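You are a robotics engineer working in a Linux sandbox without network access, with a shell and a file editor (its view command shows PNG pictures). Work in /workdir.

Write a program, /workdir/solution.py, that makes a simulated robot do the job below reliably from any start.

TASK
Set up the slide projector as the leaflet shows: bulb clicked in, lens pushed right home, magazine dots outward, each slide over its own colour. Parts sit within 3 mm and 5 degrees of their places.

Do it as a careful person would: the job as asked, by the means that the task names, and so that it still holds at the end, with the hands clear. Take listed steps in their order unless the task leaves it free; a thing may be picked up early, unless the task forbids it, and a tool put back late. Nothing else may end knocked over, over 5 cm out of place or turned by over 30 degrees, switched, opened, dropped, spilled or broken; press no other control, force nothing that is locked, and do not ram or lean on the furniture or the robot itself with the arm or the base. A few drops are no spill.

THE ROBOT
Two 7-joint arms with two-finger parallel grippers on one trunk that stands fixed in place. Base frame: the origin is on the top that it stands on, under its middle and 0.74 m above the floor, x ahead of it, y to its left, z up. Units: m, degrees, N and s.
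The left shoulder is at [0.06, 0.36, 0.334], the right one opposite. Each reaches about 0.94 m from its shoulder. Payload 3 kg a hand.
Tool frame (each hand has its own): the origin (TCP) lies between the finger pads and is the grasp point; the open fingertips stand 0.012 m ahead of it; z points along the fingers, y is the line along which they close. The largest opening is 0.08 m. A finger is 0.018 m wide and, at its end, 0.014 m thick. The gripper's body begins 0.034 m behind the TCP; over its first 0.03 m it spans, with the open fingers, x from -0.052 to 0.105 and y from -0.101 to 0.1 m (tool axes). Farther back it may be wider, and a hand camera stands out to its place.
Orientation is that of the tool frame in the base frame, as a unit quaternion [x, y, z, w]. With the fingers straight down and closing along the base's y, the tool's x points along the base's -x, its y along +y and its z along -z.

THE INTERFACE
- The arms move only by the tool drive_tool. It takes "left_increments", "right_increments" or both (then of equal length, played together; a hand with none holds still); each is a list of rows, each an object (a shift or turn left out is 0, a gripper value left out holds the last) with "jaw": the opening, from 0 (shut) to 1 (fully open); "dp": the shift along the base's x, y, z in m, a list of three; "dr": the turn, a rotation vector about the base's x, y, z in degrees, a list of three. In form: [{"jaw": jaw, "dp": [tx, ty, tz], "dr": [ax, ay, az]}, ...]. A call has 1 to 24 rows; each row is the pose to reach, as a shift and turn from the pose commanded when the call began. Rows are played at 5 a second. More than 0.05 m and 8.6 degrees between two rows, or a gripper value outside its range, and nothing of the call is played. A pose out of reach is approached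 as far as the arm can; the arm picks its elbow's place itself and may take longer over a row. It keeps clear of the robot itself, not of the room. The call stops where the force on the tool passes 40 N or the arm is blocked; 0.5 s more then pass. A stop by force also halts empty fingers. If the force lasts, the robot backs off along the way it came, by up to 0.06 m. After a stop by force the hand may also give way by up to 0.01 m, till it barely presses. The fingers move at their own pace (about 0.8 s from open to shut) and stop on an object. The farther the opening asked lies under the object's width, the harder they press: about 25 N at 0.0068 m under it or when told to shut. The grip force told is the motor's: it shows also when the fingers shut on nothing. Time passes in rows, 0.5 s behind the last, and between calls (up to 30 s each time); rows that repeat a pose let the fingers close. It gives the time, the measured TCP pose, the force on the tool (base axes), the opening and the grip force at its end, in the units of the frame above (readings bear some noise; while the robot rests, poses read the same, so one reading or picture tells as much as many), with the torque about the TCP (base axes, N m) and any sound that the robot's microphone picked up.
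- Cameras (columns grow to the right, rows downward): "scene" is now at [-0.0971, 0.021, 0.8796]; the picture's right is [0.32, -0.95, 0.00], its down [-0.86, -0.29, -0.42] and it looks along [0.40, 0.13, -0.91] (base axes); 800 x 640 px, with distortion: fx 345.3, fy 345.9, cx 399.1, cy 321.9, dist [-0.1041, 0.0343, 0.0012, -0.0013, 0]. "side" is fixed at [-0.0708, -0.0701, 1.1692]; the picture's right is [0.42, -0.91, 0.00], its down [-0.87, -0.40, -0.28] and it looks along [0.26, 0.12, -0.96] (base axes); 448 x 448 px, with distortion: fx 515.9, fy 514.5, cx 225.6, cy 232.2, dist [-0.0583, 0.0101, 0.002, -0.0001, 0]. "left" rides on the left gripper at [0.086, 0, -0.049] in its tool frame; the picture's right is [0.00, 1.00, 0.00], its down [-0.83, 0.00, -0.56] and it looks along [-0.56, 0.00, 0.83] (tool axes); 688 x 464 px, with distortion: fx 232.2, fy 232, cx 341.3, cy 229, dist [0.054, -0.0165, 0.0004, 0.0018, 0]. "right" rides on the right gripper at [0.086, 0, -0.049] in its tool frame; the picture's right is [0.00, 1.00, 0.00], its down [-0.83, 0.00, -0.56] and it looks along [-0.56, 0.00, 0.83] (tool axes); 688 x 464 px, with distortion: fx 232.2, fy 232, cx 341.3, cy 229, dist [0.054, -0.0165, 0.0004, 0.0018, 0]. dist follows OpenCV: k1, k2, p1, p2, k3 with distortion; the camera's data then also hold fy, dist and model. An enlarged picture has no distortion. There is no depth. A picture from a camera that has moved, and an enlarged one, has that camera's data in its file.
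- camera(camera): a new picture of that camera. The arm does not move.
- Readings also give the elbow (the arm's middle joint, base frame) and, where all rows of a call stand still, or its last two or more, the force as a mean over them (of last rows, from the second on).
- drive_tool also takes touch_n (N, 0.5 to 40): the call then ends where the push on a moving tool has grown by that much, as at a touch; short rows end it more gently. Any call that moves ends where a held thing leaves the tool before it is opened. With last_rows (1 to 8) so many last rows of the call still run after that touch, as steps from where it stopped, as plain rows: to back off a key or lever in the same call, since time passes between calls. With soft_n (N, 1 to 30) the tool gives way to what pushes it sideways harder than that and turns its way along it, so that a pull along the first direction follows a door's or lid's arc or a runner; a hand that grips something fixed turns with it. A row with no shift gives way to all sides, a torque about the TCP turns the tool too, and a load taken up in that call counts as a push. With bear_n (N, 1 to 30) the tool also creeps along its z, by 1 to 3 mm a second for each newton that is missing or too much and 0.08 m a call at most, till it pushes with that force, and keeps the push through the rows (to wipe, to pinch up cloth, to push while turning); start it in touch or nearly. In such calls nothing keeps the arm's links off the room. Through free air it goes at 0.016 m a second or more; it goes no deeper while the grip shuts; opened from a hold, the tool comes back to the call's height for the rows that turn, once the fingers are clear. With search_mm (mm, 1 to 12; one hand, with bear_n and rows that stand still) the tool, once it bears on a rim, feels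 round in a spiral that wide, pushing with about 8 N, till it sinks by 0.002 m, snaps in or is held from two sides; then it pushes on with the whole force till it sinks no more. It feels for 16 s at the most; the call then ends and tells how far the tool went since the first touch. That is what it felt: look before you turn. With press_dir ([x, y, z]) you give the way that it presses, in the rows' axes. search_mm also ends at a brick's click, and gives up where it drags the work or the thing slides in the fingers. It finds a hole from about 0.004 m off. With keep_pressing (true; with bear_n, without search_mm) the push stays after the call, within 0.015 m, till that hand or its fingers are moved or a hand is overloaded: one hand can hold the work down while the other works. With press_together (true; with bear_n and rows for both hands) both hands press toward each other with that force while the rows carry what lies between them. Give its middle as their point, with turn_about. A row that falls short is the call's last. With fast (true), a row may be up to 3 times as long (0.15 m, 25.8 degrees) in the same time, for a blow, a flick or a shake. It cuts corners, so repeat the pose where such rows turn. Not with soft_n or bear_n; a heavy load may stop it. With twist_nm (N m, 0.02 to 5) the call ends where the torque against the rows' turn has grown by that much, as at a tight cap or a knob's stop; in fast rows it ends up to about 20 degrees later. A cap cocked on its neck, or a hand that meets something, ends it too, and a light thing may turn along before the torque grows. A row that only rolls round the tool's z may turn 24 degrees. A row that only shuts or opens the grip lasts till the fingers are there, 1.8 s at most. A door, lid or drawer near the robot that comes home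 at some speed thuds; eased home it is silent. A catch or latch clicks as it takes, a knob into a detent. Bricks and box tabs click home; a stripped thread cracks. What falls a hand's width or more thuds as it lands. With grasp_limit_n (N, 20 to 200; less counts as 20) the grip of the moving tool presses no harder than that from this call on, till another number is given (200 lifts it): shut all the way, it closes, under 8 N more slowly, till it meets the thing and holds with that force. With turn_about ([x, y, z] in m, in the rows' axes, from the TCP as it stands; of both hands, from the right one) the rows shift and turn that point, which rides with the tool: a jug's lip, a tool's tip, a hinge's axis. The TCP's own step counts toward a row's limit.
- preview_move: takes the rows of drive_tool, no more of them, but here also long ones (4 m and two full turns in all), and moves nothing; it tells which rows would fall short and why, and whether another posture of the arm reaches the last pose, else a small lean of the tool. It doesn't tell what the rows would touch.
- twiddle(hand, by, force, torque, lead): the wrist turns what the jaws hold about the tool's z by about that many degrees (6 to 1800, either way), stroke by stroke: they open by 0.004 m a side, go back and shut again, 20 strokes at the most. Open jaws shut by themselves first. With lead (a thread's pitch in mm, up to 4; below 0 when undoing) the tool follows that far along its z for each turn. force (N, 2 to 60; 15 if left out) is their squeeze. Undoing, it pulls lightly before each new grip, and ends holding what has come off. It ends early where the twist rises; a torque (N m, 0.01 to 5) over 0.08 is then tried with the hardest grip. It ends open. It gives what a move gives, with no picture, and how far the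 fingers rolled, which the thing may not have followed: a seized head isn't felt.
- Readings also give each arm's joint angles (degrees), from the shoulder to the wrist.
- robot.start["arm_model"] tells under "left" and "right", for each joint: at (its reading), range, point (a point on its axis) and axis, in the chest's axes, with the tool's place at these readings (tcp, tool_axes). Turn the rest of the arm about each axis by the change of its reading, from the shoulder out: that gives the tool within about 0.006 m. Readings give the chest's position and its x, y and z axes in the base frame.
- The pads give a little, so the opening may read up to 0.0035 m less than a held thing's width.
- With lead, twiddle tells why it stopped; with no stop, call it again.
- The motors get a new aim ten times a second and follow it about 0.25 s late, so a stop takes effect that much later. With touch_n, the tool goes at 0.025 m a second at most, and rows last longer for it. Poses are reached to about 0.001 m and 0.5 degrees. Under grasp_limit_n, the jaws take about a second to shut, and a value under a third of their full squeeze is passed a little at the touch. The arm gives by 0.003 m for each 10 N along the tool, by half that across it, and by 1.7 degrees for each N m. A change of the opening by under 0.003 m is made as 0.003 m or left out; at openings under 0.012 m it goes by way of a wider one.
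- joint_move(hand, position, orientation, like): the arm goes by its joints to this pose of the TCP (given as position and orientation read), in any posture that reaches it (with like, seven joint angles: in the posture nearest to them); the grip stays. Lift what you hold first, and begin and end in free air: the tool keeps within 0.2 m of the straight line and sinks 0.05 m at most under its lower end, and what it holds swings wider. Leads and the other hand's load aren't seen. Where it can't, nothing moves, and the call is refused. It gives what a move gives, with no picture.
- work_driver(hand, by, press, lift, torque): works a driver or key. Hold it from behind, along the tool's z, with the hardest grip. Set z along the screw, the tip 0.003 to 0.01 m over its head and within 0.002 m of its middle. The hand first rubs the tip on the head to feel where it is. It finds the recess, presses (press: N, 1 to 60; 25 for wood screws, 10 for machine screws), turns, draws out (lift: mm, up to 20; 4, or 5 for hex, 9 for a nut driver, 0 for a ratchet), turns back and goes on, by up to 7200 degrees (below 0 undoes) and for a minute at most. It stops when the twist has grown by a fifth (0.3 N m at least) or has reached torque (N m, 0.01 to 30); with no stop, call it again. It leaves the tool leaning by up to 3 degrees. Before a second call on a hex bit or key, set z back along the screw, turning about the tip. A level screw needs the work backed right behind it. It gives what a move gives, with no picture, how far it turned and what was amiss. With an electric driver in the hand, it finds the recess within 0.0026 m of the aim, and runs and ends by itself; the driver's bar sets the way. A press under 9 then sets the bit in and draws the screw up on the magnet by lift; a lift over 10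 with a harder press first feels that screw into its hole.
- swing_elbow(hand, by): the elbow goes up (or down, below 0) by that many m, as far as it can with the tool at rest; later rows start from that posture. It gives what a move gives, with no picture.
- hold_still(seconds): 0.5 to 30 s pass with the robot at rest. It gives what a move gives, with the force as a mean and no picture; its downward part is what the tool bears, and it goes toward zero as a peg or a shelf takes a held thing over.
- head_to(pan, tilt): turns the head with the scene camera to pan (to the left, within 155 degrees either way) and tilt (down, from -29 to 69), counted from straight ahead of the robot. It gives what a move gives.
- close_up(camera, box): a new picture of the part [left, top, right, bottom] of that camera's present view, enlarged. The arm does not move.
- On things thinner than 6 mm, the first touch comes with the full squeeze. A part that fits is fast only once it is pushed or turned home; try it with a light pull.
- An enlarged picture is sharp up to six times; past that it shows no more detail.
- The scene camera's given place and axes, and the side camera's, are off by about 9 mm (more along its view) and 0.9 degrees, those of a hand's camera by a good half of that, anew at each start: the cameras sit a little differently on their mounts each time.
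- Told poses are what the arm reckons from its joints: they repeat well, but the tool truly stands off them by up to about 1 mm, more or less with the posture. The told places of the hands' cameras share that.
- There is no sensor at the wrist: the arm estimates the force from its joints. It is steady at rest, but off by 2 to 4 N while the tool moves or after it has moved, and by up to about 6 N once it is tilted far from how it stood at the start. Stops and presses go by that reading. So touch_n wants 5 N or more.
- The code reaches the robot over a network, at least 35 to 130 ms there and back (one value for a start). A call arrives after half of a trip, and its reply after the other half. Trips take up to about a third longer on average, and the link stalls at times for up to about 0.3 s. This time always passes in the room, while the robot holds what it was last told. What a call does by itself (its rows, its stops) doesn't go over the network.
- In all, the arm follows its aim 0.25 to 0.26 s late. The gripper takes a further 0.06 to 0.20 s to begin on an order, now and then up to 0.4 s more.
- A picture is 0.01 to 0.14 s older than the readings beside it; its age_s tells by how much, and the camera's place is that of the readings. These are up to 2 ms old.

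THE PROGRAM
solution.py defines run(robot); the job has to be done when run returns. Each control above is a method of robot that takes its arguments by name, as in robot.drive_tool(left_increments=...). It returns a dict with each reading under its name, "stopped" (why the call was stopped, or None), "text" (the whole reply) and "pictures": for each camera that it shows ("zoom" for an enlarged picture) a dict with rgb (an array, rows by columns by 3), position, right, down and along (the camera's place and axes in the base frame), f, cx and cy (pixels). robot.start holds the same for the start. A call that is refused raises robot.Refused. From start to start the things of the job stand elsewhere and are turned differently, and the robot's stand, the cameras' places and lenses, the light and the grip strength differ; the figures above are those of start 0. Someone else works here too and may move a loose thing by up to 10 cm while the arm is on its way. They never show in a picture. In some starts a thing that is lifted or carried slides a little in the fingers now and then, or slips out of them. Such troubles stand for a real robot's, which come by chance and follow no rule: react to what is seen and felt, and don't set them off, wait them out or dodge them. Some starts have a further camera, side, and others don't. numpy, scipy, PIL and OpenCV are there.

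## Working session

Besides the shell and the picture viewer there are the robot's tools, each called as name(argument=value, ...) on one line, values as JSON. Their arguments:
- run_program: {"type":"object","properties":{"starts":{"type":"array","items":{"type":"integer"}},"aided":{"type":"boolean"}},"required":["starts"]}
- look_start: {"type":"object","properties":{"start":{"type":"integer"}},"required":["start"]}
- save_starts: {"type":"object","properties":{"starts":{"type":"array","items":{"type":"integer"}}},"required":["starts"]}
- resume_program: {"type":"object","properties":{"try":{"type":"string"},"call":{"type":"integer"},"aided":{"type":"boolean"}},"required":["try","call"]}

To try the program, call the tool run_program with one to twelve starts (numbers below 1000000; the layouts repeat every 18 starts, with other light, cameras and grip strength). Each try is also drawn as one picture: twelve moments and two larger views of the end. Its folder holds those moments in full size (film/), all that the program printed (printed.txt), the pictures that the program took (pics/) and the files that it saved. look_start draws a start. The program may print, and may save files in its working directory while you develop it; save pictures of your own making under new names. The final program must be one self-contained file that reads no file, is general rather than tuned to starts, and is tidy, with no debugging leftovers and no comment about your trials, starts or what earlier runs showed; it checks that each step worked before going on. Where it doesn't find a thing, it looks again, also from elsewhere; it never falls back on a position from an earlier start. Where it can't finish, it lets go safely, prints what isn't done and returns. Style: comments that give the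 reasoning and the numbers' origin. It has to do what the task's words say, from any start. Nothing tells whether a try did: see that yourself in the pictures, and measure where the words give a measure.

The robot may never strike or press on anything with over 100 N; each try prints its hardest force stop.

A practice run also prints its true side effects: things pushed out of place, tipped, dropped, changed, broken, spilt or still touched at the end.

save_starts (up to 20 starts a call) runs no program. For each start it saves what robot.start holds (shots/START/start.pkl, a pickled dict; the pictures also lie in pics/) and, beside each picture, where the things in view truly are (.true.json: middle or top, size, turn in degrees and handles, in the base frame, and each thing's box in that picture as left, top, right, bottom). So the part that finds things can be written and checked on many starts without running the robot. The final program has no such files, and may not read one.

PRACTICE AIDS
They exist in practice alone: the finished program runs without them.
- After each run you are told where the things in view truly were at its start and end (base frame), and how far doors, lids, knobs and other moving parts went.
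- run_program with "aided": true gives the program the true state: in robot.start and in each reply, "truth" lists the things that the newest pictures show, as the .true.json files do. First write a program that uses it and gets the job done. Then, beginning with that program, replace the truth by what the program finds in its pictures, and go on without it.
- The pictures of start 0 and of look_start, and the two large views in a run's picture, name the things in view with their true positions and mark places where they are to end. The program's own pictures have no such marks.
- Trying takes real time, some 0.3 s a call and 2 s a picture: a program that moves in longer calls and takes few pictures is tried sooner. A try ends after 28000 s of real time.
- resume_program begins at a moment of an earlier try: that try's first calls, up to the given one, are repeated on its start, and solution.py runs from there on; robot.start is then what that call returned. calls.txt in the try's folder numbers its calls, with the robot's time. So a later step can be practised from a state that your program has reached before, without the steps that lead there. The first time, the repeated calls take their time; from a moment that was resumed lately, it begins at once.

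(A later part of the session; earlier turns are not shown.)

```bash
cd /workdir; sed -n 48,92p src/plan.py; cat src/scout.py
```

```text
        part.holder = holder
        part.T = squared(inv(self.frame(part)) @ T)
        # The pads keep a plate, and the axis of a round part that is held across, in the plane midway between them.
        if part.edge_on():
            tilt = np.cross(part.T[:3, 0], Y) * np.sign(part.T[1, 0])
        elif holder in OTHER and len(part.rolls) > 1 and abs(part.T[1, 2]) < 0.5:
            tilt = np.cross(Y, part.T[:3, 2]) * part.T[1, 2]
        else:
            return
        part.T = pose(part.T[:3, 3] * [1, 0, 1], Rotation.from_rotvec(tilt).as_matrix() @ part.T[:3, :3])

    def known(self):
        """The things whose place is known."""
        def located(part):
            return part.T is not None and (not isinstance(part.holder, Part) or located(part.holder))
        return [part for part in self.kit.values() if located(part)]

    def load(self, hand):
        return [part for part in self.steps if part.holder == hand]

    def hull(self, hand):
        """The hand's boxes with those of its load."""
        return hand_boxes(self.rig.width(hand)) + [b for part in self.load(hand) for b in placed(part.T, part.boxes)]

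    def boxes(self, without=()):
        standing = [part for part in self.known() if part.holder not in OTHER and part not in without]
        return (self.walls + self.unseen + list(self.racks.values())
                + [b for part in standing for b in placed(self.where(part), part.boxes)])

    def space(self, hand, without=(), other_angles=PARK):
        return Space(hand, self.boxes(without), other_angles, self.hull(OTHER[hand]))

    def best_visit(self, space, ways, hull, limit=np.inf):
        """The cheapest of these ways (cost, tool poses, choice) that the hand has room for."""
        if not ways:
            return NOWHERE
        clear = []
        gaps = space.tool_gaps(np.array([poses[-1] for _, poses, _ in ways]), hull)
        for (cost, poses, choice), gap, low in zip(ways, gaps[:2].min(0), gaps[2]):
            if gap > 0.001 and low > 0.0005 and cost < limit:
                gap = space.tool_gaps(np.array(sampled(poses)), hull)[:2].min()
                for hand, T in self.failures:
                    distance, angle = apart(T, poses[-1])
                    cost += 4 * (hand == space.hand and distance < 0.015) * max(1 - angle / 40, 0)
                clear.append((cost + narrowness(gap, 0.001, 0.012), poses, choice))


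# ---------------------------------------------------------------- getting about, and keeping track of the things
Sighting = namedtuple("Sighting", "T found share")  # a fitted pose, the share of its edges found, the share in view
CELL = 0.02
GRID = np.stack(np.meshgrid(np.arange(-0.1, 0.9, CELL), np.arange(-0.8, 0.81, CELL), 0.0, indexing="ij"), -1)[:, :, 0]
SIDES = np.array([Z] + [apply(turn("z", heading) @ turn("y", tilt), Z) for tilt in (25, 45, 62) for heading in range(0, 360, 36)])
COLUMNS = [part for foot in FOOT.values() for part in placed(pose(foot), [box(-60, 60, -60, 60, 0, 400)])]
# How far off a pose found by colours may be, and how far to seek edges: big things are placed less well by
# them, the lens may lie on its cradle or half off it, and what has fallen may lean on anything.
ROUGH = {"leaflet": ([0.015, 0.015, 0.001, 0.1, 0.1, 3], 0.03), "projector": ([0.006, 0.006, 0.001, 0.2, 0.2, 3], 0.014),
         "lens": ([0.006, 0.006, 0.004, 5, 5, 6], 0.01), "level": ([0.004, 0.004, 0.001, 0.5, 0.5, 6], 0.006),
         "fallen": ([0.005, 0.005, 0.01, 10, 10, 8], 0.01), "toppled": ([0.012, 0.012, 0.002, 2, 2, 10], 0.02)}
DECKS = (0.05, 0.078, 0.128)  # what falls on the projector may land on its base, the magazine or the cover


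def moved_solids(T, solids):
    return [np.column_stack([n, planes[:, 3] - n @ T[:3, 3]]) for planes in solids for n in [planes[:, :3] @ T[:3, :3].T]]


def facing(shot, T):
    """From -1 to 1, how squarely a picture shows the front of a plate at T."""
    return unit(shot.eye - T[:3, 3]) @ T[:3, 0]


def shows(part, sighting, rough=False):
    """Whether a fit is a true one. Chance does more with few edges; far off, fewer of the true ones are found."""
    least = max(part.least - 0.1, 0.33) if rough else part.least
    return sighting.share > 0.15 and sighting.found > least + 0.15 * (1 - sighting.share)


def worth(colours, look, sighting):
    """How well a fit suits a picture in its edges and in the colours of this shape."""
    match = colours.match(look, sighting.T[None])[0]
    return (match > 0.2) * (match * sighting.found) ** 2 * min(sighting.share, 0.75)


def worth_whole(colours, part, look, sighting):
    """The same among stances. A plate has to account for all of its colour thereabouts; else more edges tell more."""
    if isinstance(part, Plate):
        return worth(colours, look, sighting) * colours.explained(look.key[0], corners(placed(sighting.T, part.boxes))) ** 2
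    return worth(colours, look, sighting) * part.shape.seen_from(apply(inv(sighting.T), colours.shot.eye))[-1].mean()


class Scout(Planner):
    def __init__(self, rig):
        super().__init__(rig)
        self.area = self.table = None  # two corners of the table, and which points of the grid lie on it
        self.doubt = np.ones(GRID.shape[:2])  # how likely each point is to hide something
        self.misses = 0  # the looks in a row that were in vain

    def travel(self, hand, goal):
        rig = self.rig
        way = self.space(hand, (), rig.angles(OTHER[hand])).route(rig.angles(hand), goal, self.hull(hand))
        if way is None:
            raise Setback(f"the {hand} arm finds no way")
        for corner in way:
            rig.swing(hand, corner)

    def park(self, hand):
        if np.abs(self.rig.angles(hand) - PARK).max() > 15:
            self.travel(hand, PARK)

    def park_both(self):
        """One arm may have to make way for the other."""
        try:
            self.park("left")
        except Setback:
            self.park("right")
            self.park("left")
        self.park("right")

    def visit(self, hand, visit, opening=None):
        """Go to where a visit begins. It counts as a failure until it has been seen through."""
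        rig = self.rig
        self.failures.append((hand, visit.poses[-1]))
        if opening and opening < rig.width(hand):
            rig.jaws(hand, opening)
        self.travel(hand, visit.angles)
        if opening and opening > rig.width(hand) + 0.002:
            rig.jaws(hand, opening)
        if len(visit.poses) > 1 and not rig.can_reach(hand, visit.poses[1:]):
            raise Hitch(f"the {hand} arm would come too near the robot")

    def screens(self, here, part=None, within=0.3):
        """The solids of the other things about this point, which may hide a part there."""
        solids = [solid for other in self.known() if other is not part for T in [self.where(other)]
                  if np.linalg.norm(T[:3, 3] - here) < within for solid in moved_solids(T, other.shape.solids)]
        return solids + box_solids([self.racks[part]] if part in self.racks and part.level and part.holder is None else [])

    def measure(self, shot, part, spread, reach, axes=None, blur=0.00025, seeds=range(6)):
        """Fit a part to a picture. The search goes by chance and may end on the wrong edges, so the best try counts."""
        T = part.levelled(part.T) if part.level and part.holder is None else self.where(part)
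        screens = self.screens(T[:3, 3], part)
        return max((Sighting(*fit(part.shape, T, [shot], spread, reach, screens, axes, blur, seed)) for seed in seeds),
                   key=lambda sighting: sighting.found)

    def climb(self, shot, part, starts, spread, reach, blur, value, rounds, axes=None):
        """The fit of most value from several starts; the better ones are tried again and again from near by."""
        rng, before = np.random.default_rng(0), part.T

        def fitted(T):
            self.note(part, T, part.holder)
            sighting = self.measure(shot, part, spread, reach, axes, blur, rng.integers(1000, size=1))
            return value(sighting), sighting

        def jolted(T):
            about = pose(T[:3, 3]) if axes is None else axes
            return about @ twist(rng.normal(size=6) * np.append(spread[:3], np.radians(spread[3:]))) @ inv(about) @ T

        chains = [fitted(T) for T in starts]
        for _ in range(rounds):
            chains.sort(key=lambda chain: -chain[0])
            chains = [max(chain, fitted(jolted(chain[1].T)), key=lambda chain: chain[0])
                      for chain in chains[:len(chains) // 2 + 2] if chain[0] >= 0.25 * chains[0][0]]
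        part.T = before
        return max(chains, key=lambda chain: chain[0], default=(0.0, Sighting(None, 0.0, 0.0)))

    def picture(self, camera, part, margin=0.0):
        self.rig.rest()
        return self.rig.shot(camera, corners([(T, half + margin) for T, half in placed(self.where(part), part.boxes)]))

    def view(self, points, normal, distance, part=None):
        """Bring an empty hand to where its camera has a free view of these points, which face along the normal.

        The other arm makes way, unless it holds the part that is looked at.
        """
        target = points.mean(0)
        holder = part.holder if part and part.holder in OTHER else None
        screens = self.screens(target, part, 0.5) + box_solids(COLUMNS + (placed(self.rig.tool(holder), HAND_BOXES) if holder else []))
        slant = np.abs(SIDES @ self.where(part)[:3, 0]) if isinstance(part, Plate) else 1  # edge-on, a plate shows too little
        cameras = []
        for side in SIDES[(SIDES @ normal > 0.25) & (slant > 0.35)]:
            eye, right = target + distance * side, unit(np.cross(side, [0.01, 1, 0]))
            # After looks that were in vain, other sides get their chance.
            cost = 15 * hidden(points, eye, screens).mean() + 3 * (1 - side @ normal) + CHANCE.uniform(0, min(self.misses / 2, 2))
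            camera = pose(eye, np.column_stack([right, np.cross(right, side), -side]))
            cameras += [(cost, camera @ turn("z", roll)) for roll in range(0, 360, 45)]
        cameras = sorted(cameras, key=lambda entry: entry[0])[:140]
        hull = [(T, half + 0.015) for T, half in hand_boxes(0.08)]
        best = NOWHERE
        for hand in OTHER:
            if not self.load(hand):
                ways = [(cost, [camera @ inv(self.rig.mount[hand])], hand) for cost, camera in cameras]
                space = self.space(hand, (), self.rig.angles(holder) if holder else PARK)
                best = min(best, self.best_visit(space, ways, hull, best.cost), key=lambda visit: visit.cost)
        if best.poses is None:
            raise Setback("no hand gets a view")
        if not holder:
            self.park(OTHER[best.choice])
        self.visit(best.choice, best, 0.08)
        self.failures.pop()
        return best.choice

    def refine(self, hand, part):
        """Measure a thing with this hand's camera. Gives whether it is about where it was thought to be."""
        spread = ([0.001, 0.001, 0.001, 1.5, 1.5, 1.5] if part.holder and part.fast else
                  [0.006, 0.006, 0.0007, 0.3, 0.3, 4] if part.level else
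                  [0.002, 0.002, 0.002, 2, 2, 2] if part.sure else [0.005, 0.005, 0.006, 5, 5, 5])
        shot = self.picture(hand, part, 0.012)
        sighting = self.measure(shot, part, spread, 0.012)
        if sighting.share and sighting.found < part.least + 0.15:
            # So wide a search may end on the wrong one of two edges that lie close together.
            closer = self.climb(shot, part, [sighting.T] * 4, np.divide(spread, 3), 0.004, 0.00025, lambda sighting: sighting.found, 4)[1]
            sighting = closer if closer.found > sighting.found + 0.1 else sighting
        for index in range(1, len(part.stances)) if part.holder is None and not part.level else ():
            # A picture tells depth and tilt least well. What seems to lie nearly flat on the table does so.
            flat = part.levelled(sighting.T, index)
            if np.all(np.less(apart(flat, sighting.T), (0.006, 6))):
                held = self.climb(shot, part, [flat] * 3, [0.003, 0.003, 0.0001, 0.1, 0.1, 2], 0.005, 0.00025, lambda sighting: sighting.found, 2)[1]
                sighting = held if held.found > sighting.found - 0.1 else sighting
        good = shows(part, sighting) and not (isinstance(part, Plate) and self.mistaken(Colours(shot), part, sighting.T))
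        if good:
            self.note(part, sighting.T, part.holder)
            part.sure = True
        self.misses = 0 if good else self.misses + 1
        return good

    def mistaken(self, colours, plate, T):
        """Whether the plate that shows at T is clearly another one; their edges are alike."""
        match = {other: colours.match(other.shape, T[None])[0] for other in self.steps
                 if isinstance(other, Plate) and other.home is plate.home}
        return max(match.values()) > max(2 * match[plate], 0.2)

    def find(self, hand, part):
        """Measure a thing that this hand looks at. If it isn't there, look round: it may have been moved."""
        # A fallen plate may be turned any way, which its colours tell better than its edges.
        fallen = isinstance(part, Plate) and part.holder is None and not (part.level or part.sure)
        if not fallen and self.refine(hand, part):
            return
        before = self.where(part)
        place = before[:3, 3]
        for reach in (0.035, 0.13) if fallen else (0.13,):
            part.last, part.holder, part.T, part.sure = before, None, None, False
            colours = Colours(self.rig.shot(hand, place + SIGNS * [reach + 0.02, reach + 0.02, 0.03]))
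            if self.recognise(part, colours, (place[:2] - reach, place[:2] + reach)):
                if part.name.endswith("slide") and not part.level:
                    self.find_top(colours.shot, part)
                if self.refine(hand, part):
                    return
        part.decoys.append(place)
        raise Setback(f"the {part.name} isn't where it was")

    def inspect(self, part):
        """Measure a thing with a hand that is free: from above, and a plate toward its face."""
        T = self.where(part)
        points = corners(placed(T, part.boxes))
        face = T[:3, 0] * (1 if T[2, 0] > 0 else -1) * isinstance(part, Plate)
        hand = self.view(points[points[:, 2] >= np.median(points[:, 2])] + 0.002 * Z, unit(Z + face),
                         0.17 + np.ptp(points, axis=0).max() / 2, part)
        self.find(hand, part)

    def find_top(self, shot, slide):
        """A slide's picture is wider than high, with a sun in its upper half. A fallen slide is to stand like the others."""
        y, z = np.meshgrid(*[np.arange(-21.75, 22, 0.5)] * 2)
        T = self.where(slide)
        points = apply(T, np.dstack([np.full_like(y, 1.5 * np.sign(facing(shot, T))), y, z]) / 1000)
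        if abs(facing(shot, T)) < 0.2 or shot.sees(points.reshape(-1, 3), self.screens(T[:3, 3], slide)).mean() < 0.85:
            return
        face = shot.sample(shot.channels, shot.project(points))
        unlike = np.linalg.norm(face - np.median(face[np.maximum(abs(y), abs(z)) > 19], 0), axis=-1)
        # Of the four strips at this distance from the middle, those above and below the picture show the mount's colour.
        strips = [unlike[(abs(way * a - np.mean(WINDOW)) < 1.5) & (abs(b) < 9)].mean() for a, b in ((y, z), (z, y)) for way in (1, -1)]
        if np.argmin(strips) < 2:
            slide.T, y, z = slide.T @ turn("x", 90), z, -y
        window = (abs(y) < WINDOW[0] - 1) & (abs(z) < WINDOW[1] - 1)
        # The sun, 4 mm across, is the one spot that is brighter and warmer than all that lies round it.
        light = ndimage.gaussian_filter(face @ [1, 0.5, 0], 1)
        ring = abs(np.hypot(*np.mgrid[-7:8, -7:8]) - 6.5) < 0.5
        spot = light - ndimage.maximum_filter(np.where(window, light, light.min()), footprint=ring)
        if z[window][np.argmax(spot[window])] < 0:
            slide.T = slide.T @ turn("x", 180)

    def places(self, stances, area):
        """Each stance with the area in which to seek it, on the table and on top of the projector."""
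        places, projector = [(stance, area) for stance in stances], self.kit["projector"]
        if projector.T is not None:
            deck = corners(placed(projector.T, projector.boxes))[:, :2]
            places += [(shift(z=level) @ stance, (np.maximum(deck.min(0), area[0]), np.minimum(deck.max(0), area[1])))
                       for stance in stances for level in DECKS]
        return places

    def mates(self, part):
        """Slides, and glasses, stand face to face in their racks: the poses of those that share this one's rack."""
        return [other.T for other in self.known() if isinstance(part, Plate) and isinstance(other, Plate)
                and other.holder is None and other.level and other.home is part.home]

    def seek_standing(self, part, colours, area):
        """The best fit in a thing's usual stance, or None if it is no true one."""
        mates = self.mates(part)

        def in_row(sighting):
            return any((np.abs(apply(inv(T), sighting.T[:3, 3])) < [0.16, 0.012, 0.01]).all() for T in mates)

        self.blot_out(colours, self.known())
        guesses = colours.candidates(part.shape, part.stances[0], area)
        for mate in mates:
            beside = np.array([mate @ mm(k * part.pitch) for k in (-1, 1)])
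            guesses += zip(colours.match(part.shape, beside), beside)
        part.level = part.name != "lens"
        value, best = self.climb(colours.shot, part, part.likeliest(guesses, 6), *ROUGH.get(part.name, ROUGH["level"]), 0.0006,
                                 lambda sighting: worth(colours, part.shape, sighting) * (3 if in_row(sighting) else 1), 5)
        # Standing in line with its mates makes up for faint edges, such as those of the condenser, which mirrors the wood.
        good = value > 0 and best.share > (0.6 if part.home else 0.15) and shows(
            part, best._replace(found=best.found + 0.06 * in_row(best)), rough=True)
        return best if good else None

    def seek_fallen(self, part, colours, area, look):
        """The best fit in any stance, on top of another thing too, by the colours of this shape: (worth, sighting)."""
        shot, plate, (boxes, halves) = colours.shot, isinstance(part, Plate), stacked(part.boxes)
        # It has to rest on something, and can't lie in the table or right through a plate.
        table, plates = [box(-1000, 1000, -1000, 1000, -100, 0)], [other for other in self.known() if isinstance(other, Plate)]
        ground, thin = stacked(table + self.boxes()), stacked(table + [placed(self.where(other), other.boxes)[0] for other in plates])

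        def value(sighting):
            merit, front = worth_whole(colours, part, look, sighting), abs(facing(shot, sighting.T))
            if plate and front < 0.15:
                return 0.0  # any two lines would pass for a plate that is seen edge-on
            if plate and front > 0.6 and not self.mistaken(colours, part, sighting.T):
                merit = max(merit, (sighting.found * min(sighting.share / 0.8, 1) - 0.55) / 2)  # from the front, its edges suffice
            there, doubt = (sighting.T @ boxes)[None], 0.005 + 0.015 * apart(shot.pose, sighting.T)[0] ** 2  # of the depth
            return merit * (box_gap(there, halves, *ground)[0] < doubt + 0.002 and box_gap(there, halves, *thin)[0] > -doubt)

        alike = ("leaflet",) if look is part.shape else ("leaflet", "projector")  # these share its colours
        self.blot_out(colours, plates + [other for other in self.known() if other.name in alike])
        guesses = part.likeliest([guess for place in self.places(part.stances + part.leans, area)
                                  for guess in colours.candidates(look, *place)], 16)
        flat = []
        if plate:
            guesses += [part.last @ turn("x", swing) for swing in (0, 20, -20, 45)]
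            flat = part.likeliest([guess for place in self.places(part.stances[1:], area) for guess in colours.outlines(look, *place)], 4)
        if part.name.endswith("slide"):
            guesses += [T @ turn("x", 90) for T in guesses]  # the colours don't tell which way its window lies
        if part.home in self.known():
            guesses += [self.where(part.home) @ part.seat @ jam for jam in part.jams]
        part.level = False
        return max(self.climb(shot, part, flat, *ROUGH["level"], 0.0005, value, 2),
                   self.climb(shot, part, flat * 2 + guesses, *ROUGH["fallen" if look is part.shape else "toppled"], 0.0005, value, 12),
                   key=lambda chain: chain[0])

    def recognise(self, part, colours, area):
        """Whether a missing thing shows in a picture; it gets the pose in which it shows best."""
        best, level = self.seek_standing(part, colours, area), part.name != "lens"
        # What has been seen before may have fallen since. So many poses need a closer fit.
        bar = 1.3 * worth_whole(colours, part, part.shape, best) if best else 0
        for look in part.looks if part.home and part.last is not None else ():
            value, other = self.seek_fallen(part, colours, area, look)
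            if value > bar and shows(part, other) and other.share > 0.4:
                bar, best, level = value, other, False
        if best:
            self.settle(part, best.T, level)
        return best is not None

    def blot_out(self, colours, parts):
        colours.uncover()
        for part in parts:
            colours.cover(placed(self.where(part), part.boxes), 0.008 if part.name == "leaflet" else 0.002)

    def search(self, shot):
        """Look in a picture for the things that are missing."""
        colours = Colours(shot)
        if self.table is None:
            self.area = colours.table()
            self.table = ((GRID[..., :2] > self.area[0]) & (GRID[..., :2] < self.area[1])).all(-1)
            self.walls = room_boxes(*self.area)
        for part in self.kit.values():
            if part.T is None:
                self.recognise(part, colours, self.area)
        # Where bare wood shows from near enough, nothing is likely to lie.
        self.blot_out(colours, self.known())
        points = GRID.reshape(-1, 3)
        clear = shot.sees(points) & (np.linalg.norm(points - shot.eye, axis=1) < shot.f / 600)
        plain = shot.sample(cv2.blur(np.float32(colours.plain()), (21, 21)), shot.project(GRID)) * clear.reshape(self.table.shape)
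        self.doubt *= np.where(plain > 0.7, 0.1, 1)
        return plain > 0.99

    def settle(self, part, T, level):
        """Note where a thing was found. Of the poses that look alike, keep that nearest to how it stood before."""
        part.level = level and part.grip is None  # what has been dropped may only seem to stand as usual
        if isinstance(part, Plate) and part.level:
            self.racks[part] = placed(shift(z=-T[2, 3]) @ T, [box(-23, 23, -30, 30, 0, 20)])[0]
        before = turn("z", -90) if part.last is None else part.last
        part.T = min((T @ same for same in part.alike), key=lambda T: apart(T, before)[1])

    def lose(self, part):
        part.last, part.holder, part.T, part.sure = self.where(part), None, None, False

    def confirm(self, shot, part):
        """See from the head whether a thing is still there. What a hand has measured is truer, so that is kept."""
        spread, reach = ROUGH["leaflet" if part.name == "leaflet" else "level"]
        sighting = self.measure(shot, part, spread, reach, blur=0.0006, seeds=range(3))
        distance, angle = apart(sighting.T, self.where(part))
        if sighting.share < (0.15 if part.name == "projector" else 0.55) or (
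                shows(part, sighting, rough=True) and distance < reach + 0.002 and angle < 8):
            return
        if part.holder is None:
            self.lose(part)
        else:
            part.sure = False

    def survey(self):
        """See where all the things are: from the head, and then with the hands where it can't see."""
        self.park_both()
        shot = self.rig.overview()
        for part in self.kit.values():
            if part in self.known() and part.holder not in OTHER:
                self.confirm(shot, part)
        self.doubt[:] = 1
        self.unseen = []
        plain = self.search(shot)
        roomy = ndimage.distance_transform_edt(plain & self.table) * CELL >= 0.06
        self.bare = GRID[roomy & ndimage.binary_erosion(self.table, iterations=5)][:, :2]
        for count in range(12):
            # The lamp block is only in the way, and may stay unfound.
            missing = [part for part in self.kit.values() if part.T is None and (count < 2 or part.name != "lamp block")]
            if not missing:
                return
            self.look_out(missing[0])
        for part in missing:
            part.decoys = []
        if any(part.T is None for part in missing):
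            raise Setback(f"the {missing[0].name} isn't to be seen")

    def look_out(self, part):
        """Take a hand's camera to where this thing most likely is.

        That is where no bare wood was seen, and near where it was, near its mates, or else near the projector.
        """
        def near(T, width):
            return np.exp(-(np.linalg.norm(GRID[..., :2] - T[:2, 3], axis=-1) / width) ** 2)

        frames, halves = stacked(self.boxes() + FRAME_BOXES + COLUMNS)
        taken = ball_box_gap((GRID + [0, 0, 0.014]).reshape(-1, 1, 3), np.zeros(1), frames[None], halves) < 0.005
        projector = self.kit["projector"].T
        likely = 0.02 * near(shift(0.25) if projector is None else projector, 0.4) + sum(near(T, 0.06) for T in self.mates(part))
        if part.last is not None:
            likely = likely / 3 + near(part.last, 0.13)
        weight = self.doubt * self.table * likely * np.where(taken.reshape(likely.shape), 0.3 * (part.last is not None), 1)
        centre = GRID[np.unravel_index(np.argmax(ndimage.gaussian_filter(weight, 2.5)), weight.shape)]
        about = np.linalg.norm(GRID - centre, axis=-1) < 0.11
        points = GRID[about & (weight >= 0.3 * weight[about].max())] + [0, 0, 0.03]
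        self.doubt[about] *= 0.3
        # Keep above whatever hasn't been found.
        tallest = max(corners(other.boxes)[:, 2].max() + 0.03 for other in self.kit.values() if other.T is None)
        self.unseen = [box(0, 900, -800, 800, 0, tallest * 1000)]
        try:
            hand = self.view(points, Z, 0.2 + tallest)
            shot = self.rig.shot(hand, points.mean(0) + SIGNS * [0.13, 0.13, 0])
        except Setback:
            return
        finally:
            self.unseen = []
        self.search(shot)
        self.misses = self.misses + 1 if part.T is None else 0
```

```bash
cd /workdir; cat lg.sh; cat devtail.py | head -120; grep -n "Setback\|DROP\|TRULY" runs/056_start428/log.txt | cut -c1-220 | head -50
```

```text
#!/bin/bash
# lg.sh run from to
sed -n "$2,$3p" runs/$1/log.txt | sed -e 's/ (the readings are from after the stop)//; s/; the commanded pose is now the measured one//; s/  */ /g' | cut -c1-${4:-170}


# ================================================================ development harness
import pickle, time, sys, re
np.set_printoptions(precision=3, suppress=True, linewidth=200)
NAMES = {'slide projector': 'projector', 'condenser lens': 'condenser', 'lamp house cover': 'cover', 'projection lens': 'lens', 'slide magazine': 'magazine', 'projector bulb': 'bulb'}
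import builtins
LOG = open('log.txt', 'w')
def print(*a):
    builtins.print(*a, file=LOG, flush=True)
    if str(a[0]).startswith(('Setback', 'Not done', 'The proj')): builtins.print(*a)
COUNT = [0]; T0 = time.time()
def overlay(shot, shape, T, screens):
    im = np.ascontiguousarray(shot.rgb[..., ::-1])
    m = Marks(shape, T, shot, 0.001, screens, most=5000)
    if len(m.index):
        for p, a in zip(m.pixels, m.agreement(np.zeros(len(m.index)), 0.0005).max(1)):
            cv2.circle(im, tuple((p * 16).astype(int)), 16, (0, 255, 0) if a > 0.4 else (0, 0, 255), -1, cv2.LINE_AA, 4)
    return im
def truth_pose(t, bulb_yaw=0):
    n = NAMES.get(t['name'], t['name']); c = np.array(t['centre']); T = pose(c) @ turn('z', t['yaw'])
    if n == 'bulb': return n, pose(c) @ turn('z', bulb_yaw) @ turn('y', 90) if t['tilt'] > 45 else pose(c)
    if n == 'lens': return n, T @ turn('y', 90)
    if n in ('condenser', 'heat filter') or n.endswith(' slide'): return n, T
    return n, T @ shift(z=-t['size'][2] / 2)
_measure = Scout.measure
def measure(self, shot, part, spread, reach, axes=None, blur=0.00025, seeds=range(6)):
    who = sys._getframe(1).f_code.co_name
    r = _measure(self, shot, part, spread, reach, axes, blur, seeds)
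    if who == 'confirm' and (r.share < 0.15 or shows(part, r, True)): return r
    if who != 'fitted': record(self, shot, part, self.where(part), r, spread, reach, axes, who)
    return r
_climb = Scout.climb
def climb(self, shot, part, starts, spread, reach, blur, worth, rounds, axes=None):
    r = _climb(self, shot, part, starts, spread, reach, blur, worth, rounds, axes)
    if r[0] > 0 and (shot.size[0] < 1000 or part.last is not None) and r[1].found > 0.3: record(self, shot, part, starts[0], r[1], spread, reach, axes, 'climb%d w%.3f' % (rounds, r[0]))
    return r
Scout.climb = climb
def record(self, shot, part, T0, r, spread, reach, axes, who):
    T, found, share = r
    screens = self.screens(T0[:3, 3], part)
    COUNT[0] += 1
    name = 'f%03d_%s' % (COUNT[0], part.name.replace(' ', '_'))
    cv2.imwrite(name + '.jpg', overlay(shot, part.shape, T, screens))
    pickle.dump(dict(jpg=cv2.imencode('.jpg', shot.rgb, [1, 96])[1], f=shot.f, centre=shot.centre, pose=shot.pose, boxes=shot.boxes, balls=shot.balls, T0=T0, T=T, spread=spread, reach=reach, screens=screens, axes=axes, part=part.name, who=who, found=found, share=share), open(name + '.pkl', 'wb'))
    A = pose(T0[:3, 3]) if axes is None else axes
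    D = inv(A) @ T @ inv(T0) @ A
    tr = [truth_pose(t)[1][:3, 3] for t in self.rig.read.get('truth', []) if NAMES.get(t['name'], t['name']) == part.name]
    print('   ', name, who, 'found %.2f share %.2f' % (found, share), 'moved', (D[:3, 3] * 1000).round(1), Rotation.from_matrix(D[:3, :3]).as_rotvec(degrees=True).round(1), 'vs truth' if tr else '', ((T[:3, 3] - tr[0]) * 1000).round(1) if tr else '')
Scout.measure = measure
_do = Rig.do
SKIP = re.compile(r'^(hardest press|left_|right_|chest|head pan|time:|stops so far|(left|right) joints allow)')
SEEN = {}
def do(self, control, **a):
    try: r = _do(self, control, **a)
    except Setback as e:
        print('      > REFUSED', control, str(e)[:150]); raise
    for t in r.get('truth') or []:
        n = NAMES.get(t['name'], t['name']); c = np.array(t.get('centre', [0, 0, 0])); p = JOB[0].kit.get(n) if JOB[0] else None
        if p is not None and p.holder in OTHER: SEEN.pop(n, None); continue
        if n in SEEN and np.linalg.norm(SEEN[n][0] - c) > 0.003: print('      ! TRULY MOVED', n, ((c - SEEN[n][0]) * 1000).round(), 'between', SEEN[n][1], r.get('time'), control)
        SEEN[n] = c, r.get('time')
    if 'bear_n' in a and 'search_mm' not in a:
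        h = 'left' if 'left_increments' in a else 'right'; print('      > BEAR', h, r[h + '_position'], r[h + '_force'], len(a[h + '_increments']), np.round(a[h + '_increments'][-1]['dp'], 3))
    if control == 'joint_move' and np.abs(self.angles(a['hand']) - a['like']).max() > 8: print('      > unlike', (self.angles(a['hand']) - a['like']).round())
    if control not in ('close_up', 'preview_move'):
        for l in r.get('text', '').split('\n'):
            if l and not SKIP.match(l):
                print('      >', control, '%.1f' % r.get('time', 0), l.replace('the force on the tool changed by as much as was asked', 'TOUCH').replace("; the commanded pose now lies on the row's line, as far along as the tool got", '')[:200])
    return r
Rig.do = do
def show(x):
    if isinstance(x, Part): return x.name
    if isinstance(x, Visit): return 'visit %.1f %s' % (x.cost, x.angles.round() if x.poses else '')
    if isinstance(x, Grip): return 'grip w%.0f c%.1f' % (x.width * 1000, x.cost)
    if isinstance(x, (str, bool, np.bool_)) or x is None: return str(x)
    if isinstance(x, float): return '%.3g' % x
    if isinstance(x, tuple): return ' '.join(map(show, x))
    return ''
def trace(cls, name, before=True, after=None):
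    f = getattr(cls, name)
    def g(self, *a, **k):
        rig = getattr(self, 'rig', self)
        if before: print('==' if name == 'install' else ' ', name, show(a), 't %.0f real %.0f' % (rig.read['time'], time.time() - T0))
        r = f(self, *a, **k)
        if after: print('  ', name, '->', after(self, r, *a))
        return r
    setattr(cls, name, g)
def surveyed(self, r):
    tr = dict(truth_pose(t) for t in self.rig.read.get('truth', []) if 'yaw' in t)
    return '; '.join('%s %s%s' % (p.name, (self.where(p)[:3, 3] * 1000).round().astype(int), ' d%.0f' % (1000 * apart(self.where(p), tr[p.name])[0]) if p.name in tr else '') for p in self.known() if p.holder is None)
LAST = [None]
def keep(self, r):
    s = r; name = 'o%03d' % COUNT[0]
    pickle.dump(dict(jpg=cv2.imencode('.jpg', s.rgb, [1, 96])[1], f=s.f, centre=s.centre, pose=s.pose, boxes=s.boxes, balls=s.balls, truth=self.read.get('truth')), open(name + '.pkl', 'wb'))
    cv2.imwrite(name + '.jpg', np.ascontiguousarray(s.rgb[..., ::-1]))
    return self.head_aligned
for n in 'install put_in set_down hand_over clear_way drag recover inspect look_out show_side'.split(): trace(Job, n)
trace(Job, 'survey', True, surveyed)
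trace(Rig, 'overview', False, keep)
for n in 'plan_pick read_dots'.split(): trace(Job, n, False, lambda s, r, *a: show(a[:1]) + ' ' + show(r))
trace(Rig, 'calibrate', False, lambda s, r, h: '%s %s %s' % (h, r, (s.mount[h][:3, 3] * 1000).round(1)))
trace(Job, 'grasp', False, lambda s, r, h, *a: 'width %.1f' % (s.rig.width(h) * 1000))
trace(Job, 'push_home', False, lambda s, r, h, p, l, f: '%s off %s force %s' % (r, ((inv(s.where(p.home))[:3, :3] @ (s.rig.tool(h) - s.entry_poses(p, l, p.T)[-1])[:3, 3]) * 1000).round(1), s.rig.read[h + '_force']))
def dumpstate(job, name):
    def ref(h): return h.name if isinstance(h, Part) else h
    parts = {n: dict(T=p.T, holder=ref(p.holder), grip=tuple(p.grip) if p.grip else None, gi=([g is p.grip for g in p.grips + p.spare] + [True]).index(True), level=p.level, sure=p.sure, fast=p.fast, last=p.last, decoys=p.decoys, seat=p.seat) for n, p in job.kit.items()}
    read = {k: v for k, v in job.rig.read.items() if k != 'pictures'}
    pickle.dump(dict(parts=parts, walls=job.walls, racks={p.name: b for p, b in job.racks.items()}, bare=job.bare, failures=job.failures, area=job.area, table=job.table, read=read, mount=job.rig.mount, head=job.rig.head), open(name, 'wb'))
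JOB = [None]; _init = Job.__init__
def init(self, rig): _init(self, rig); JOB[0] = self
Job.__init__ = init
def sinit(self, *a):
    Exception.__init__(self, *a)
    if JOB[0]: dumpstate(JOB[0], 's%03d.pkl' % COUNT[0])
Setback.__init__ = sinit
_end = Job.end_shows
def end_shows(self, plate):
    pic = self.picture; box_ = []
    self.picture = lambda *a: box_.append(pic(*a)) or box_[-1]
19:  DROP bulb [187. 190. 148.]
21:Setback: dropped on purpose.
61:  DROP condenser [441. 171. 440.]
63:Setback: dropped on purpose.
119:  DROP heat filter [280. 154. 184.]
120:Setback: dropped on purpose.
169:  DROP cover [393.  75. 284.]
170:      ! TRULY MOVED leaflet [ 7. -1.  0.] between 641.1 642.7 drive_tool
171:Setback: dropped on purpose.
191:      ! TRULY MOVED cover [  2. 123.   0.] between 701.8 707.6 drive_tool
199:Setback: the fingers missed the cover.
213:Setback: the fingers missed the cover.
226:Setback: the fingers missed the cover.
240:Setback: the fingers missed the cover.
254:Setback: the fingers missed the cover.
267:Setback: the fingers missed the cover.
281:Setback: the fingers missed the cover.
295:Setback: the fingers missed the cover.
309:Setback: the fingers missed the cover.
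322:Setback: the fingers missed the cover.
338:Setback: the fingers missed the cover.
```

```bash
cd /workdir; ./lg.sh 056_start428 165 240 200; ls runs/056_start428 | head -20; ls runs/056_start428/*cover*.jpg
```

```text
 f074_cover refine found 0.95 share 1.00 moved [ 0.3 -0.3 0.2] [0. 0. 0.1] vs truth [ 0.1 -0.5 -0.5]
 grasp -> width 13.9
 f075_cover check_hold found 0.83 share 0.77 moved [-0.9 0. 0. ] [-0. 0. 0.2] vs truth [-0.3 -0.3 -0.6]
 put_in cover visit 2.1 [ 21. -5. 25. 138. 15. 59. 35.] t 638 real 656
 DROP cover [393. 75. 284.]
 ! TRULY MOVED leaflet [ 7. -1. 0.] between 641.1 642.7 drive_tool
Setback: dropped on purpose.
 recover False t 644 real 660
 survey t 645 real 660
 overview -> True
 f076_cover climb12 w0.010 found 0.34 share 0.59 moved [ 81. 248.2 -146.8] [ 127.4 -7.5 -125. ] vs truth [-125.8 -34.8 51.2]
 f077_cover climb12 w0.060 found 0.79 share 0.87 moved [ 35.1 2. -14.7] [-87.6 -19.9 -1.1] vs truth [26.6 6.4 55.3]
 survey -> leaflet [587 16 0]; projector [287 65 0] d1; cover [483 190 47] d62; magazine [ 451 -286 0] d3; lens [ 417 -107 25] d3; red slide [ 168 -254 29] d1; blue slide [ 154 -287 29] d1; yellow sli
 tilts [('condenser lens', 90, [340, 20, 84]), ('heat filter', 180, [304, 22, 84]), ('lamp house cover', 90, [456, 184, 40]), ('projection lens', 0, [415, -106, 23]), ('slide magazine', 0, [448, -285,
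== install cover t 650 real 694
 inspect cover t 650 real 694
 f078_cover refine found 0.80 share 0.97 moved [ 1.7 -0.8 -7.5] [-0.5 2. -0.6] vs truth [28.4 5.6 47.8]
 f079_cover climb2 w0.800 found 0.80 share 0.97 moved [ 0.1 0. -0.2] [0. 0.1 0. ] vs truth [28.4 5.6 47.8]
 plan_pick -> cover inf None None None
 clear_way cover t 677 real 704
 plan_pick -> cover inf None None None
 plan_pick -> cover inf None None None
 drag cover t 677 real 704
 f080_cover refine found 0.75 share 0.87 moved [ 0.1 0.1 -0.1] [-0.3 0. 0.1] vs truth [28.5 5.7 47.7]
 f081_cover climb2 w0.736 found 0.74 share 0.87 moved [-0. 0.1 -0.1] [-0. 0.1 0. ] vs truth [28.5 5.8 47.9]
 > drive_tool 701.8 stopped in row 19 (left hand): TOUCH
 ! TRULY MOVED cover [ 2. 123. 0.] between 701.8 707.6 drive_tool
 > BEAR left [0.4419, 0.3146, 0.0941] [0.3, -3.6, 4.8] 20 [ 0. 0.13 -0. ]
 inspect cover t 710 real 732
 f082_cover refine found 0.78 share 1.00 moved [ 1.3 -7.6 0.2] [ 0. -0.2 -2.1] vs truth [28.5 4.9 48.1]
 f083_cover climb2 w0.779 found 0.78 share 1.00 moved [-0. -0. 0.] [ 0. 0. -0.] vs truth [28.5 4.9 48. ]
 plan_pick -> cover 50.7 right grip w50 c4.0 visit 1.7 [ 82. 42. -16. 97. -24. 31. -99.]
 f084_cover refine found 0.80 share 1.00 moved [ 0.4 -0.1 -0.9] [-0.1 0.3 0. ] vs truth [28.9 4.8 47.1]
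 f085_cover climb2 w0.531 found 0.53 share 1.00 moved [ 0.4 -0.3 -0.1] [ 0.1 -0.3 -0.3] vs truth [29.3 4.5 47.9]
Setback: the fingers missed the cover.
 recover False t 740 real 747
 survey t 741 real 748
 overview -> True
 survey -> leaflet [587 16 0]; projector [287 65 0] d1; cover [487 312 39] d55; magazine [ 451 -286 0] d3; lens [ 417 -107 25] d3; red slide [ 168 -254 29] d1; blue slide [ 154 -287 29] d1; yellow sli
 tilts [('condenser lens', 90, [340, 20, 84]), ('heat filter', 180, [304, 22, 84]), ('lamp house cover', 90, [458, 307, 40]), ('projection lens', 0, [415, -106, 23]), ('slide magazine', 0, [448, -285,
== install cover t 747 real 758
 inspect cover t 747 real 758
 f086_cover refine found 0.81 share 1.00 moved [-0.5 0. 0.8] [-0.1 -0.3 0. ] vs truth [28.5 4.8 47.9]
 f087_cover climb2 w0.808 found 0.81 share 1.00 moved [ 0. 0.1 -0.1] [-0. -0. 0.] vs truth [28.5 4.9 47.9]
 plan_pick -> cover 51.1 right grip w50 c4.0 visit 2.1 [ 91. 44. -26. 98. -12. 29. 73.]
 f088_cover refine found 0.57 share 0.96 moved [ 9.1 1.4 -2.6] [ 0.3 -1.2 0.2] vs truth [37.6 6.3 45.3]
 f089_cover climb4 w0.586 found 0.59 share 0.98 moved [-0.2 -0.4 -3.5] [-0.6 2.2 -0.3] vs truth [37.4 5.9 41.8]
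 f090_cover climb2 w0.540 found 0.54 share 0.92 moved [-4. -1.9 -0. ] [ 0.1 -0. 0.2] vs truth [33.6 4.3 48. ]
Setback: the fingers missed the cover.
 recover False t 782 real 780
 survey t 783 real 780
 overview -> True
 survey -> leaflet [587 16 0]; projector [287 65 0] d1; cover [492 311 40] d59; magazine [ 451 -286 0] d3; lens [ 417 -107 25] d3; red slide [ 168 -254 29] d1; blue slide [ 154 -287 29] d1; yellow sli
 tilts [('condenser lens', 90, [340, 20, 84]), ('heat filter', 180, [304, 22, 84]), ('lamp house cover', 90, [458, 307, 40]), ('projection lens', 0, [415, -106, 23]), ('slide magazine', 0, [448, -285,
== install cover t 792 real 793
 inspect cover t 792 real 793
 f091_cover refine found 0.81 share 1.00 moved [-5.5 0.4 0.3] [-0.3 -0.1 -0.4] vs truth [28.1 4.8 48.3]
 f092_cover climb2 w0.805 found 0.81 share 1.00 moved [-0.1 0.1 -0. ] [0. 0.1 0. ] vs truth [28. 4.9 48. ]
 plan_pick -> cover 54.7 right grip w50 c4.0 visit 5.7 [ 81. 42. -16. 97. -24. 31. -99.]
 f093_cover refine found 0.80 share 1.00 moved [ 0.8 -0.1 -1.1] [-0.1 0.2 -0. ] vs truth [28.7 4.8 46.9]
 f094_cover climb2 w0.465 found 0.46 share 1.00 moved [-0.3 -0.5 -0.2] [0. 0.1 0.1] vs truth [28.4 4.3 47.8]
Setback: the fingers missed the cover.
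 recover False t 824 real 806
 survey t 825 real 807
 overview -> True
 survey -> leaflet [587 16 0]; projector [287 65 0] d1; cover [487 312 39] d55; magazine [ 451 -286 0] d3; lens [ 417 -107 25] d3; red slide [ 168 -254 29] d1; blue slide [ 154 -287 29] d1; yellow sli
 tilts [('condenser lens', 90, [340, 20, 84]), ('heat filter', 180, [304, 22, 84]), ('lamp house cover', 90, [458, 307, 40]), ('projection lens', 0, [415, -106, 23]), ('slide magazine', 0, [448, -285,
== install cover t 832 real 819
 inspect cover t 832 real 819
 f095_cover refine found 0.81 share 1.00 moved [-0.4 0.1 0.9] [-0.1 -0.3 0. ] vs truth [28.4 4.9 47.8]
 f096_cover climb2 w0.808 found 0.81 share 1.00 moved [ 0. 0.1 -0.1] [-0. -0. 0.] vs truth [28.4 5. 47.9]
 plan_pick -> cover 55.1 right grip w50 c4.0 visit 6.1 [ 86. 43. -21. 97. -18. 30. 77.]
 f097_cover refine found 0.55 share 0.97 moved [ 9.2 1.3 -2.5] [ 0.3 -1.1 0.4] vs truth [37.6 6.3 45.4]
 f098_cover climb4 w0.579 found 0.58 share 0.99 moved [-0.1 -0.6 -3.4] [-0.6 2.1 -0.5] vs truth [37.5 5.7 42.1]
 f099_cover climb2 w0.538 found 0.54 share 0.94 moved [-3.6 -2.3 0. ] [ 0.1 -0. -0.3] vs truth [34. 4. 48.]
Setback: the fingers missed the cover.
calls.txt
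f001_leaflet.jpg
f001_leaflet.pkl
f002_projector.jpg
f002_projector.pkl
f003_bulb.jpg
f003_bulb.pkl
f004_bulb.jpg
f004_bulb.pkl
f005_bulb.jpg
f005_bulb.pkl
f006_bulb.jpg
f006_bulb.pkl
f007_bulb.jpg
f007_bulb.pkl
f008_bulb.jpg
f008_bulb.pkl
f009_bulb.jpg
f009_bulb.pkl
f010_heat_filter.jpg
runs/056_start428/f032_cover.jpg
runs/056_start428/f033_cover.jpg
runs/056_start428/f034_cover.jpg
runs/056_start428/f074_cover.jpg
runs/056_start428/f075_cover.jpg
runs/056_start428/f076_cover.jpg
runs/056_start428/f077_cover.jpg
runs/056_start428/f078_cover.jpg
runs/056_start428/f079_cover.jpg
runs/056_start428/f080_cover.jpg
runs/056_start428/f081_cover.jpg
runs/056_start428/f082_cover.jpg
runs/056_start428/f083_cover.jpg
runs/056_start428/f084_cover.jpg
runs/056_start428/f085_cover.jpg
runs/056_start428/f086_cover.jpg
runs/056_start428/f087_cover.jpg
runs/056_start428/f088_cover.jpg
runs/056_start428/f089_cover.jpg
runs/056_start428/f090_cover.jpg
runs/056_start428/f091_cover.jpg
runs/056_start428/f092_cover.jpg
runs/056_start428/f093_cover.jpg
runs/056_start428/f094_cover.jpg
runs/056_start428/f095_cover.jpg
runs/056_start428/f096_cover.jpg
runs/056_start428/f097_cover.jpg
runs/056_start428/f098_cover.jpg
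runs/056_start428/f099_cover.jpg
runs/056_start428/f100_cover.jpg
runs/056_start428/f101_cover.jpg
runs/056_start428/f102_cover.jpg
runs/056_start428/f103_cover.jpg
runs/056_start428/f104_cover.jpg
runs/056_start428/f105_cover.jpg
runs/056_start428/f106_cover.jpg
runs/056_start428/f107_cover.jpg
runs/056_start428/f108_cover.jpg
runs/056_start428/f109_cover.jpg
runs/056_start428/f110_cover.jpg
runs/056_start428/f111_cover.jpg
runs/056_start428/f112_cover.jpg
runs/056_start428/f113_cover.jpg
runs/056_start428/f114_cover.jpg
runs/056_start428/f115_cover.jpg
runs/056_start428/f116_cover.jpg
runs/056_start428/f117_cover.jpg
runs/056_start428/f118_cover.jpg
runs/056_start428/f119_cover.jpg
runs/056_start428/f120_cover.jpg
runs/056_start428/f121_cover.jpg
runs/056_start428/f122_cover.jpg
runs/056_start428/f123_cover.jpg
runs/056_start428/f124_cover.jpg
runs/056_start428/f125_cover.jpg
runs/056_start428/f126_cover.jpg
runs/056_start428/f127_cover.jpg
runs/056_start428/f128_cover.jpg
runs/056_start428/f129_cover.jpg
runs/056_start428/f130_cover.jpg
```

```bash
cd /workdir; R=runs/056_start428; python3 mont.py v/a.png 2 700 $R/f084_cover.jpg $R/f086_cover.jpg; tail -40 $R/calls.txt | cut -c1-200 | head -5; grep -n "def cover_shape" -A28 src/parts.py
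```

```text
611 1092.0 s close_up
612 1095.5 s joint_move
613 1098.2 s joint_move
614 1101.0 s joint_move
615 1101.1 s preview_move
137:def cover_shape():
138-    s = Shape()
139-    s.block(-62, 62, -40, 40, 0, 78)
140-    s.block(-25, 25, -7, 7, 73, 96, 2.5)
141-    for way in (1, -1):  # the inner rim of its open side
142-        s.line((-59, way * 37, 0), (59, way * 37, 0), -Z, -Z)
143-        s.line((way * 59, -37, 0), (way * 59, 37, 0), -Z, -Z)
144-    s.paint("black", -18, 18, -3, 3, 91, 91)
145-    for way in (1, -1):
146-        s.paint("enamel", way * 42, way * 56, -34, 34, 78, 78)
147-        s.paint("enamel", -56, 56, way * 34, way * 34, 78, 78)
148-    return s
149-
150-
151-def hood_shape():
152-    """The colours of a cover that has toppled: its handle may be hidden, and its shaded inside may show."""
153-    s = Shape()
154-    s.paint("lining", -54, 54, -32, 32, 8, 70)
155-    for way in (1, -1):
156-        s.paint("not lining", way * 88, way * 88, -20, 20, 39, 39)
157-        s.paint("not lining", -40, 40, way * 70, way * 70, 39, 39)
158-        s.paint("not lining", -40, 40, 0, 0, 39 + way * 70, 39 + way * 70)
159-    return s
160-
161-
162-def magazine_shape():
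163-    """The dots are on its -y side."""
164-    s = Shape()
165-    for k in range(-2, 4):
```

View /workdir/v/a.png

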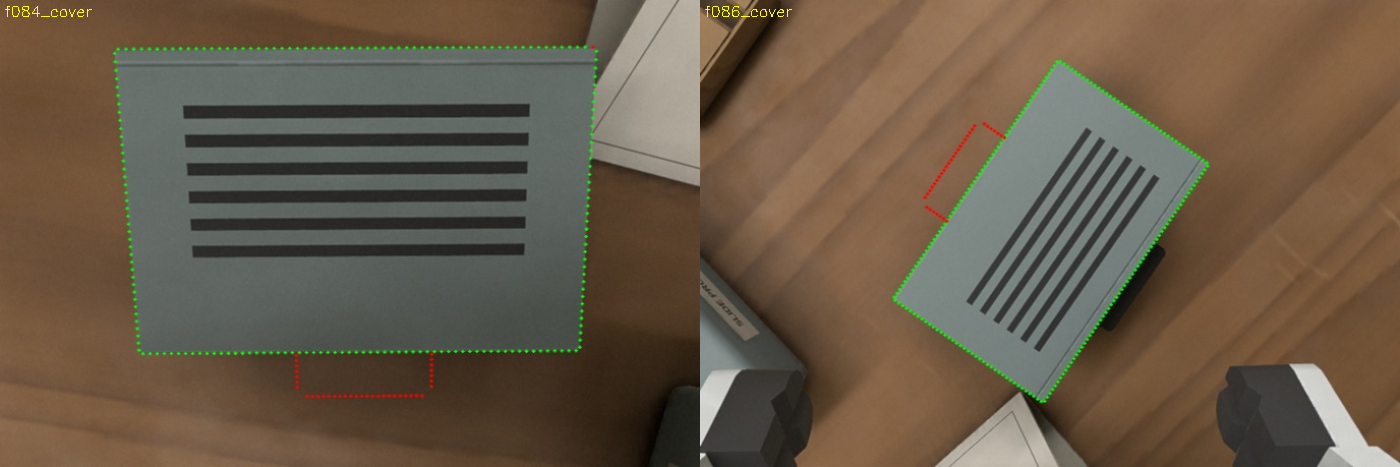

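```bash
cd /workdir; grep -n "Setback\|DROP\|TRULY" runs/056_start426/log.txt | cut -c1-160 | head -50
```

```text
16:  DROP bulb [401. 182. 305.]
18:Setback: dropped on purpose.
52:  DROP condenser [313. 106. 197.]
54:Setback: dropped on purpose.
99:  DROP heat filter [283. 140. 138.]
100:Setback: dropped on purpose.
127:      ! TRULY MOVED heat filter [128.   2.   0.] between 413.9 419.7 drive_tool
179:  DROP lens [511. -96. 196.]
181:Setback: dropped on purpose.
200:Setback: the left arm didn't get there: row 1 (row 1: the arm would meet the robot's body; short by 0.004 m and 1.0 degrees).
227:  DROP magazine [ 467. -125.  194.]
229:Setback: dropped on purpose.
275:  DROP red slide [ 264. -211.  235.]
277:Setback: dropped on purpose.
301:      ! TRULY MOVED red slide [127. -40.   0.] between 1024.2 1031.1 drive_tool
302:      ! TRULY MOVED white slide [142. -41.   0.] between 1024.2 1031.1 drive_tool
303:      ! TRULY MOVED blue slide [67. 13.  0.] between 1024.2 1031.1 drive_tool
304:      ! TRULY MOVED yellow slide [121. -25.   0.] between 1024.2 1031.1 drive_tool
305:      ! TRULY MOVED green slide [103. -14.   0.] between 1024.2 1031.1 drive_tool
306:      ! TRULY MOVED lens cradle [22.  2.  0.] between 1024.2 1031.1 drive_tool
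307:      ! TRULY MOVED slide rack [103. -14.   0.] between 1024.2 1031.1 drive_tool
309:      ! TRULY MOVED red slide [23. -6. -1.] between 1031.1 1032.8 drive_tool
310:      ! TRULY MOVED white slide [24. -6.  0.] between 1031.1 1032.8 drive_tool
311:      ! TRULY MOVED blue slide [20. -2.  0.] between 1031.1 1032.8 drive_tool
312:      ! TRULY MOVED yellow slide [22. -6.  0.] between 1031.1 1032.8 drive_tool
313:      ! TRULY MOVED green slide [22. -4.  0.] between 1031.1 1032.8 drive_tool
314:      ! TRULY MOVED lens cradle [13.  4.  0.] between 1031.1 1032.8 drive_tool
315:      ! TRULY MOVED slide rack [22. -4.  0.] between 1031.1 1032.8 drive_tool
326:Setback: the white slide isn't where it was.
353:Setback: something is in the way of the fingers at the white slide.
365:Setback: something is in the way of the fingers at the white slide.
377:Setback: something is in the way of the fingers at the white slide.
395:  DROP blue slide [262. -16. 263.]
396:Setback: dropped on purpose.
417:      ! TRULY MOVED red slide [-2.  0. -3.] between 1310.3 1312.5 drive_tool
442:  DROP green slide [269. -72. 246.]
443:Setback: dropped on purpose.
473:      ! TRULY MOVED red slide [ 74. -90. -31.] between 1548.8 1555.6 drive_tool
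474:      ! TRULY MOVED white slide [ 68. -49.   5.] between 1548.8 1555.6 drive_tool
475:      ! TRULY MOVED slide rack [ 65. -34.   3.] between 1548.8 1555.6 drive_tool
476:      ! TRULY MOVED lens cradle [28.  7.  0.] between 1548.8 1555.6 drive_tool
487:      ! TRULY MOVED slide rack [3. 1. 0.] between 1596.1 1597.3 drive_tool
490:  DROP white slide [ 482. -236.  122.]
491:Setback: dropped on purpose.
519:      ! TRULY MOVED slide rack [-6.  3.  0.] between 1691.9 1693.6 drive_tool
547:Setback: the red slide isn't where it was.
566:Setback: the red slide isn't where it was.
583:Setback: the red slide isn't where it was.
600:Setback: the red slide isn't where it was.
617:Setback: the red slide isn't where it was.
```

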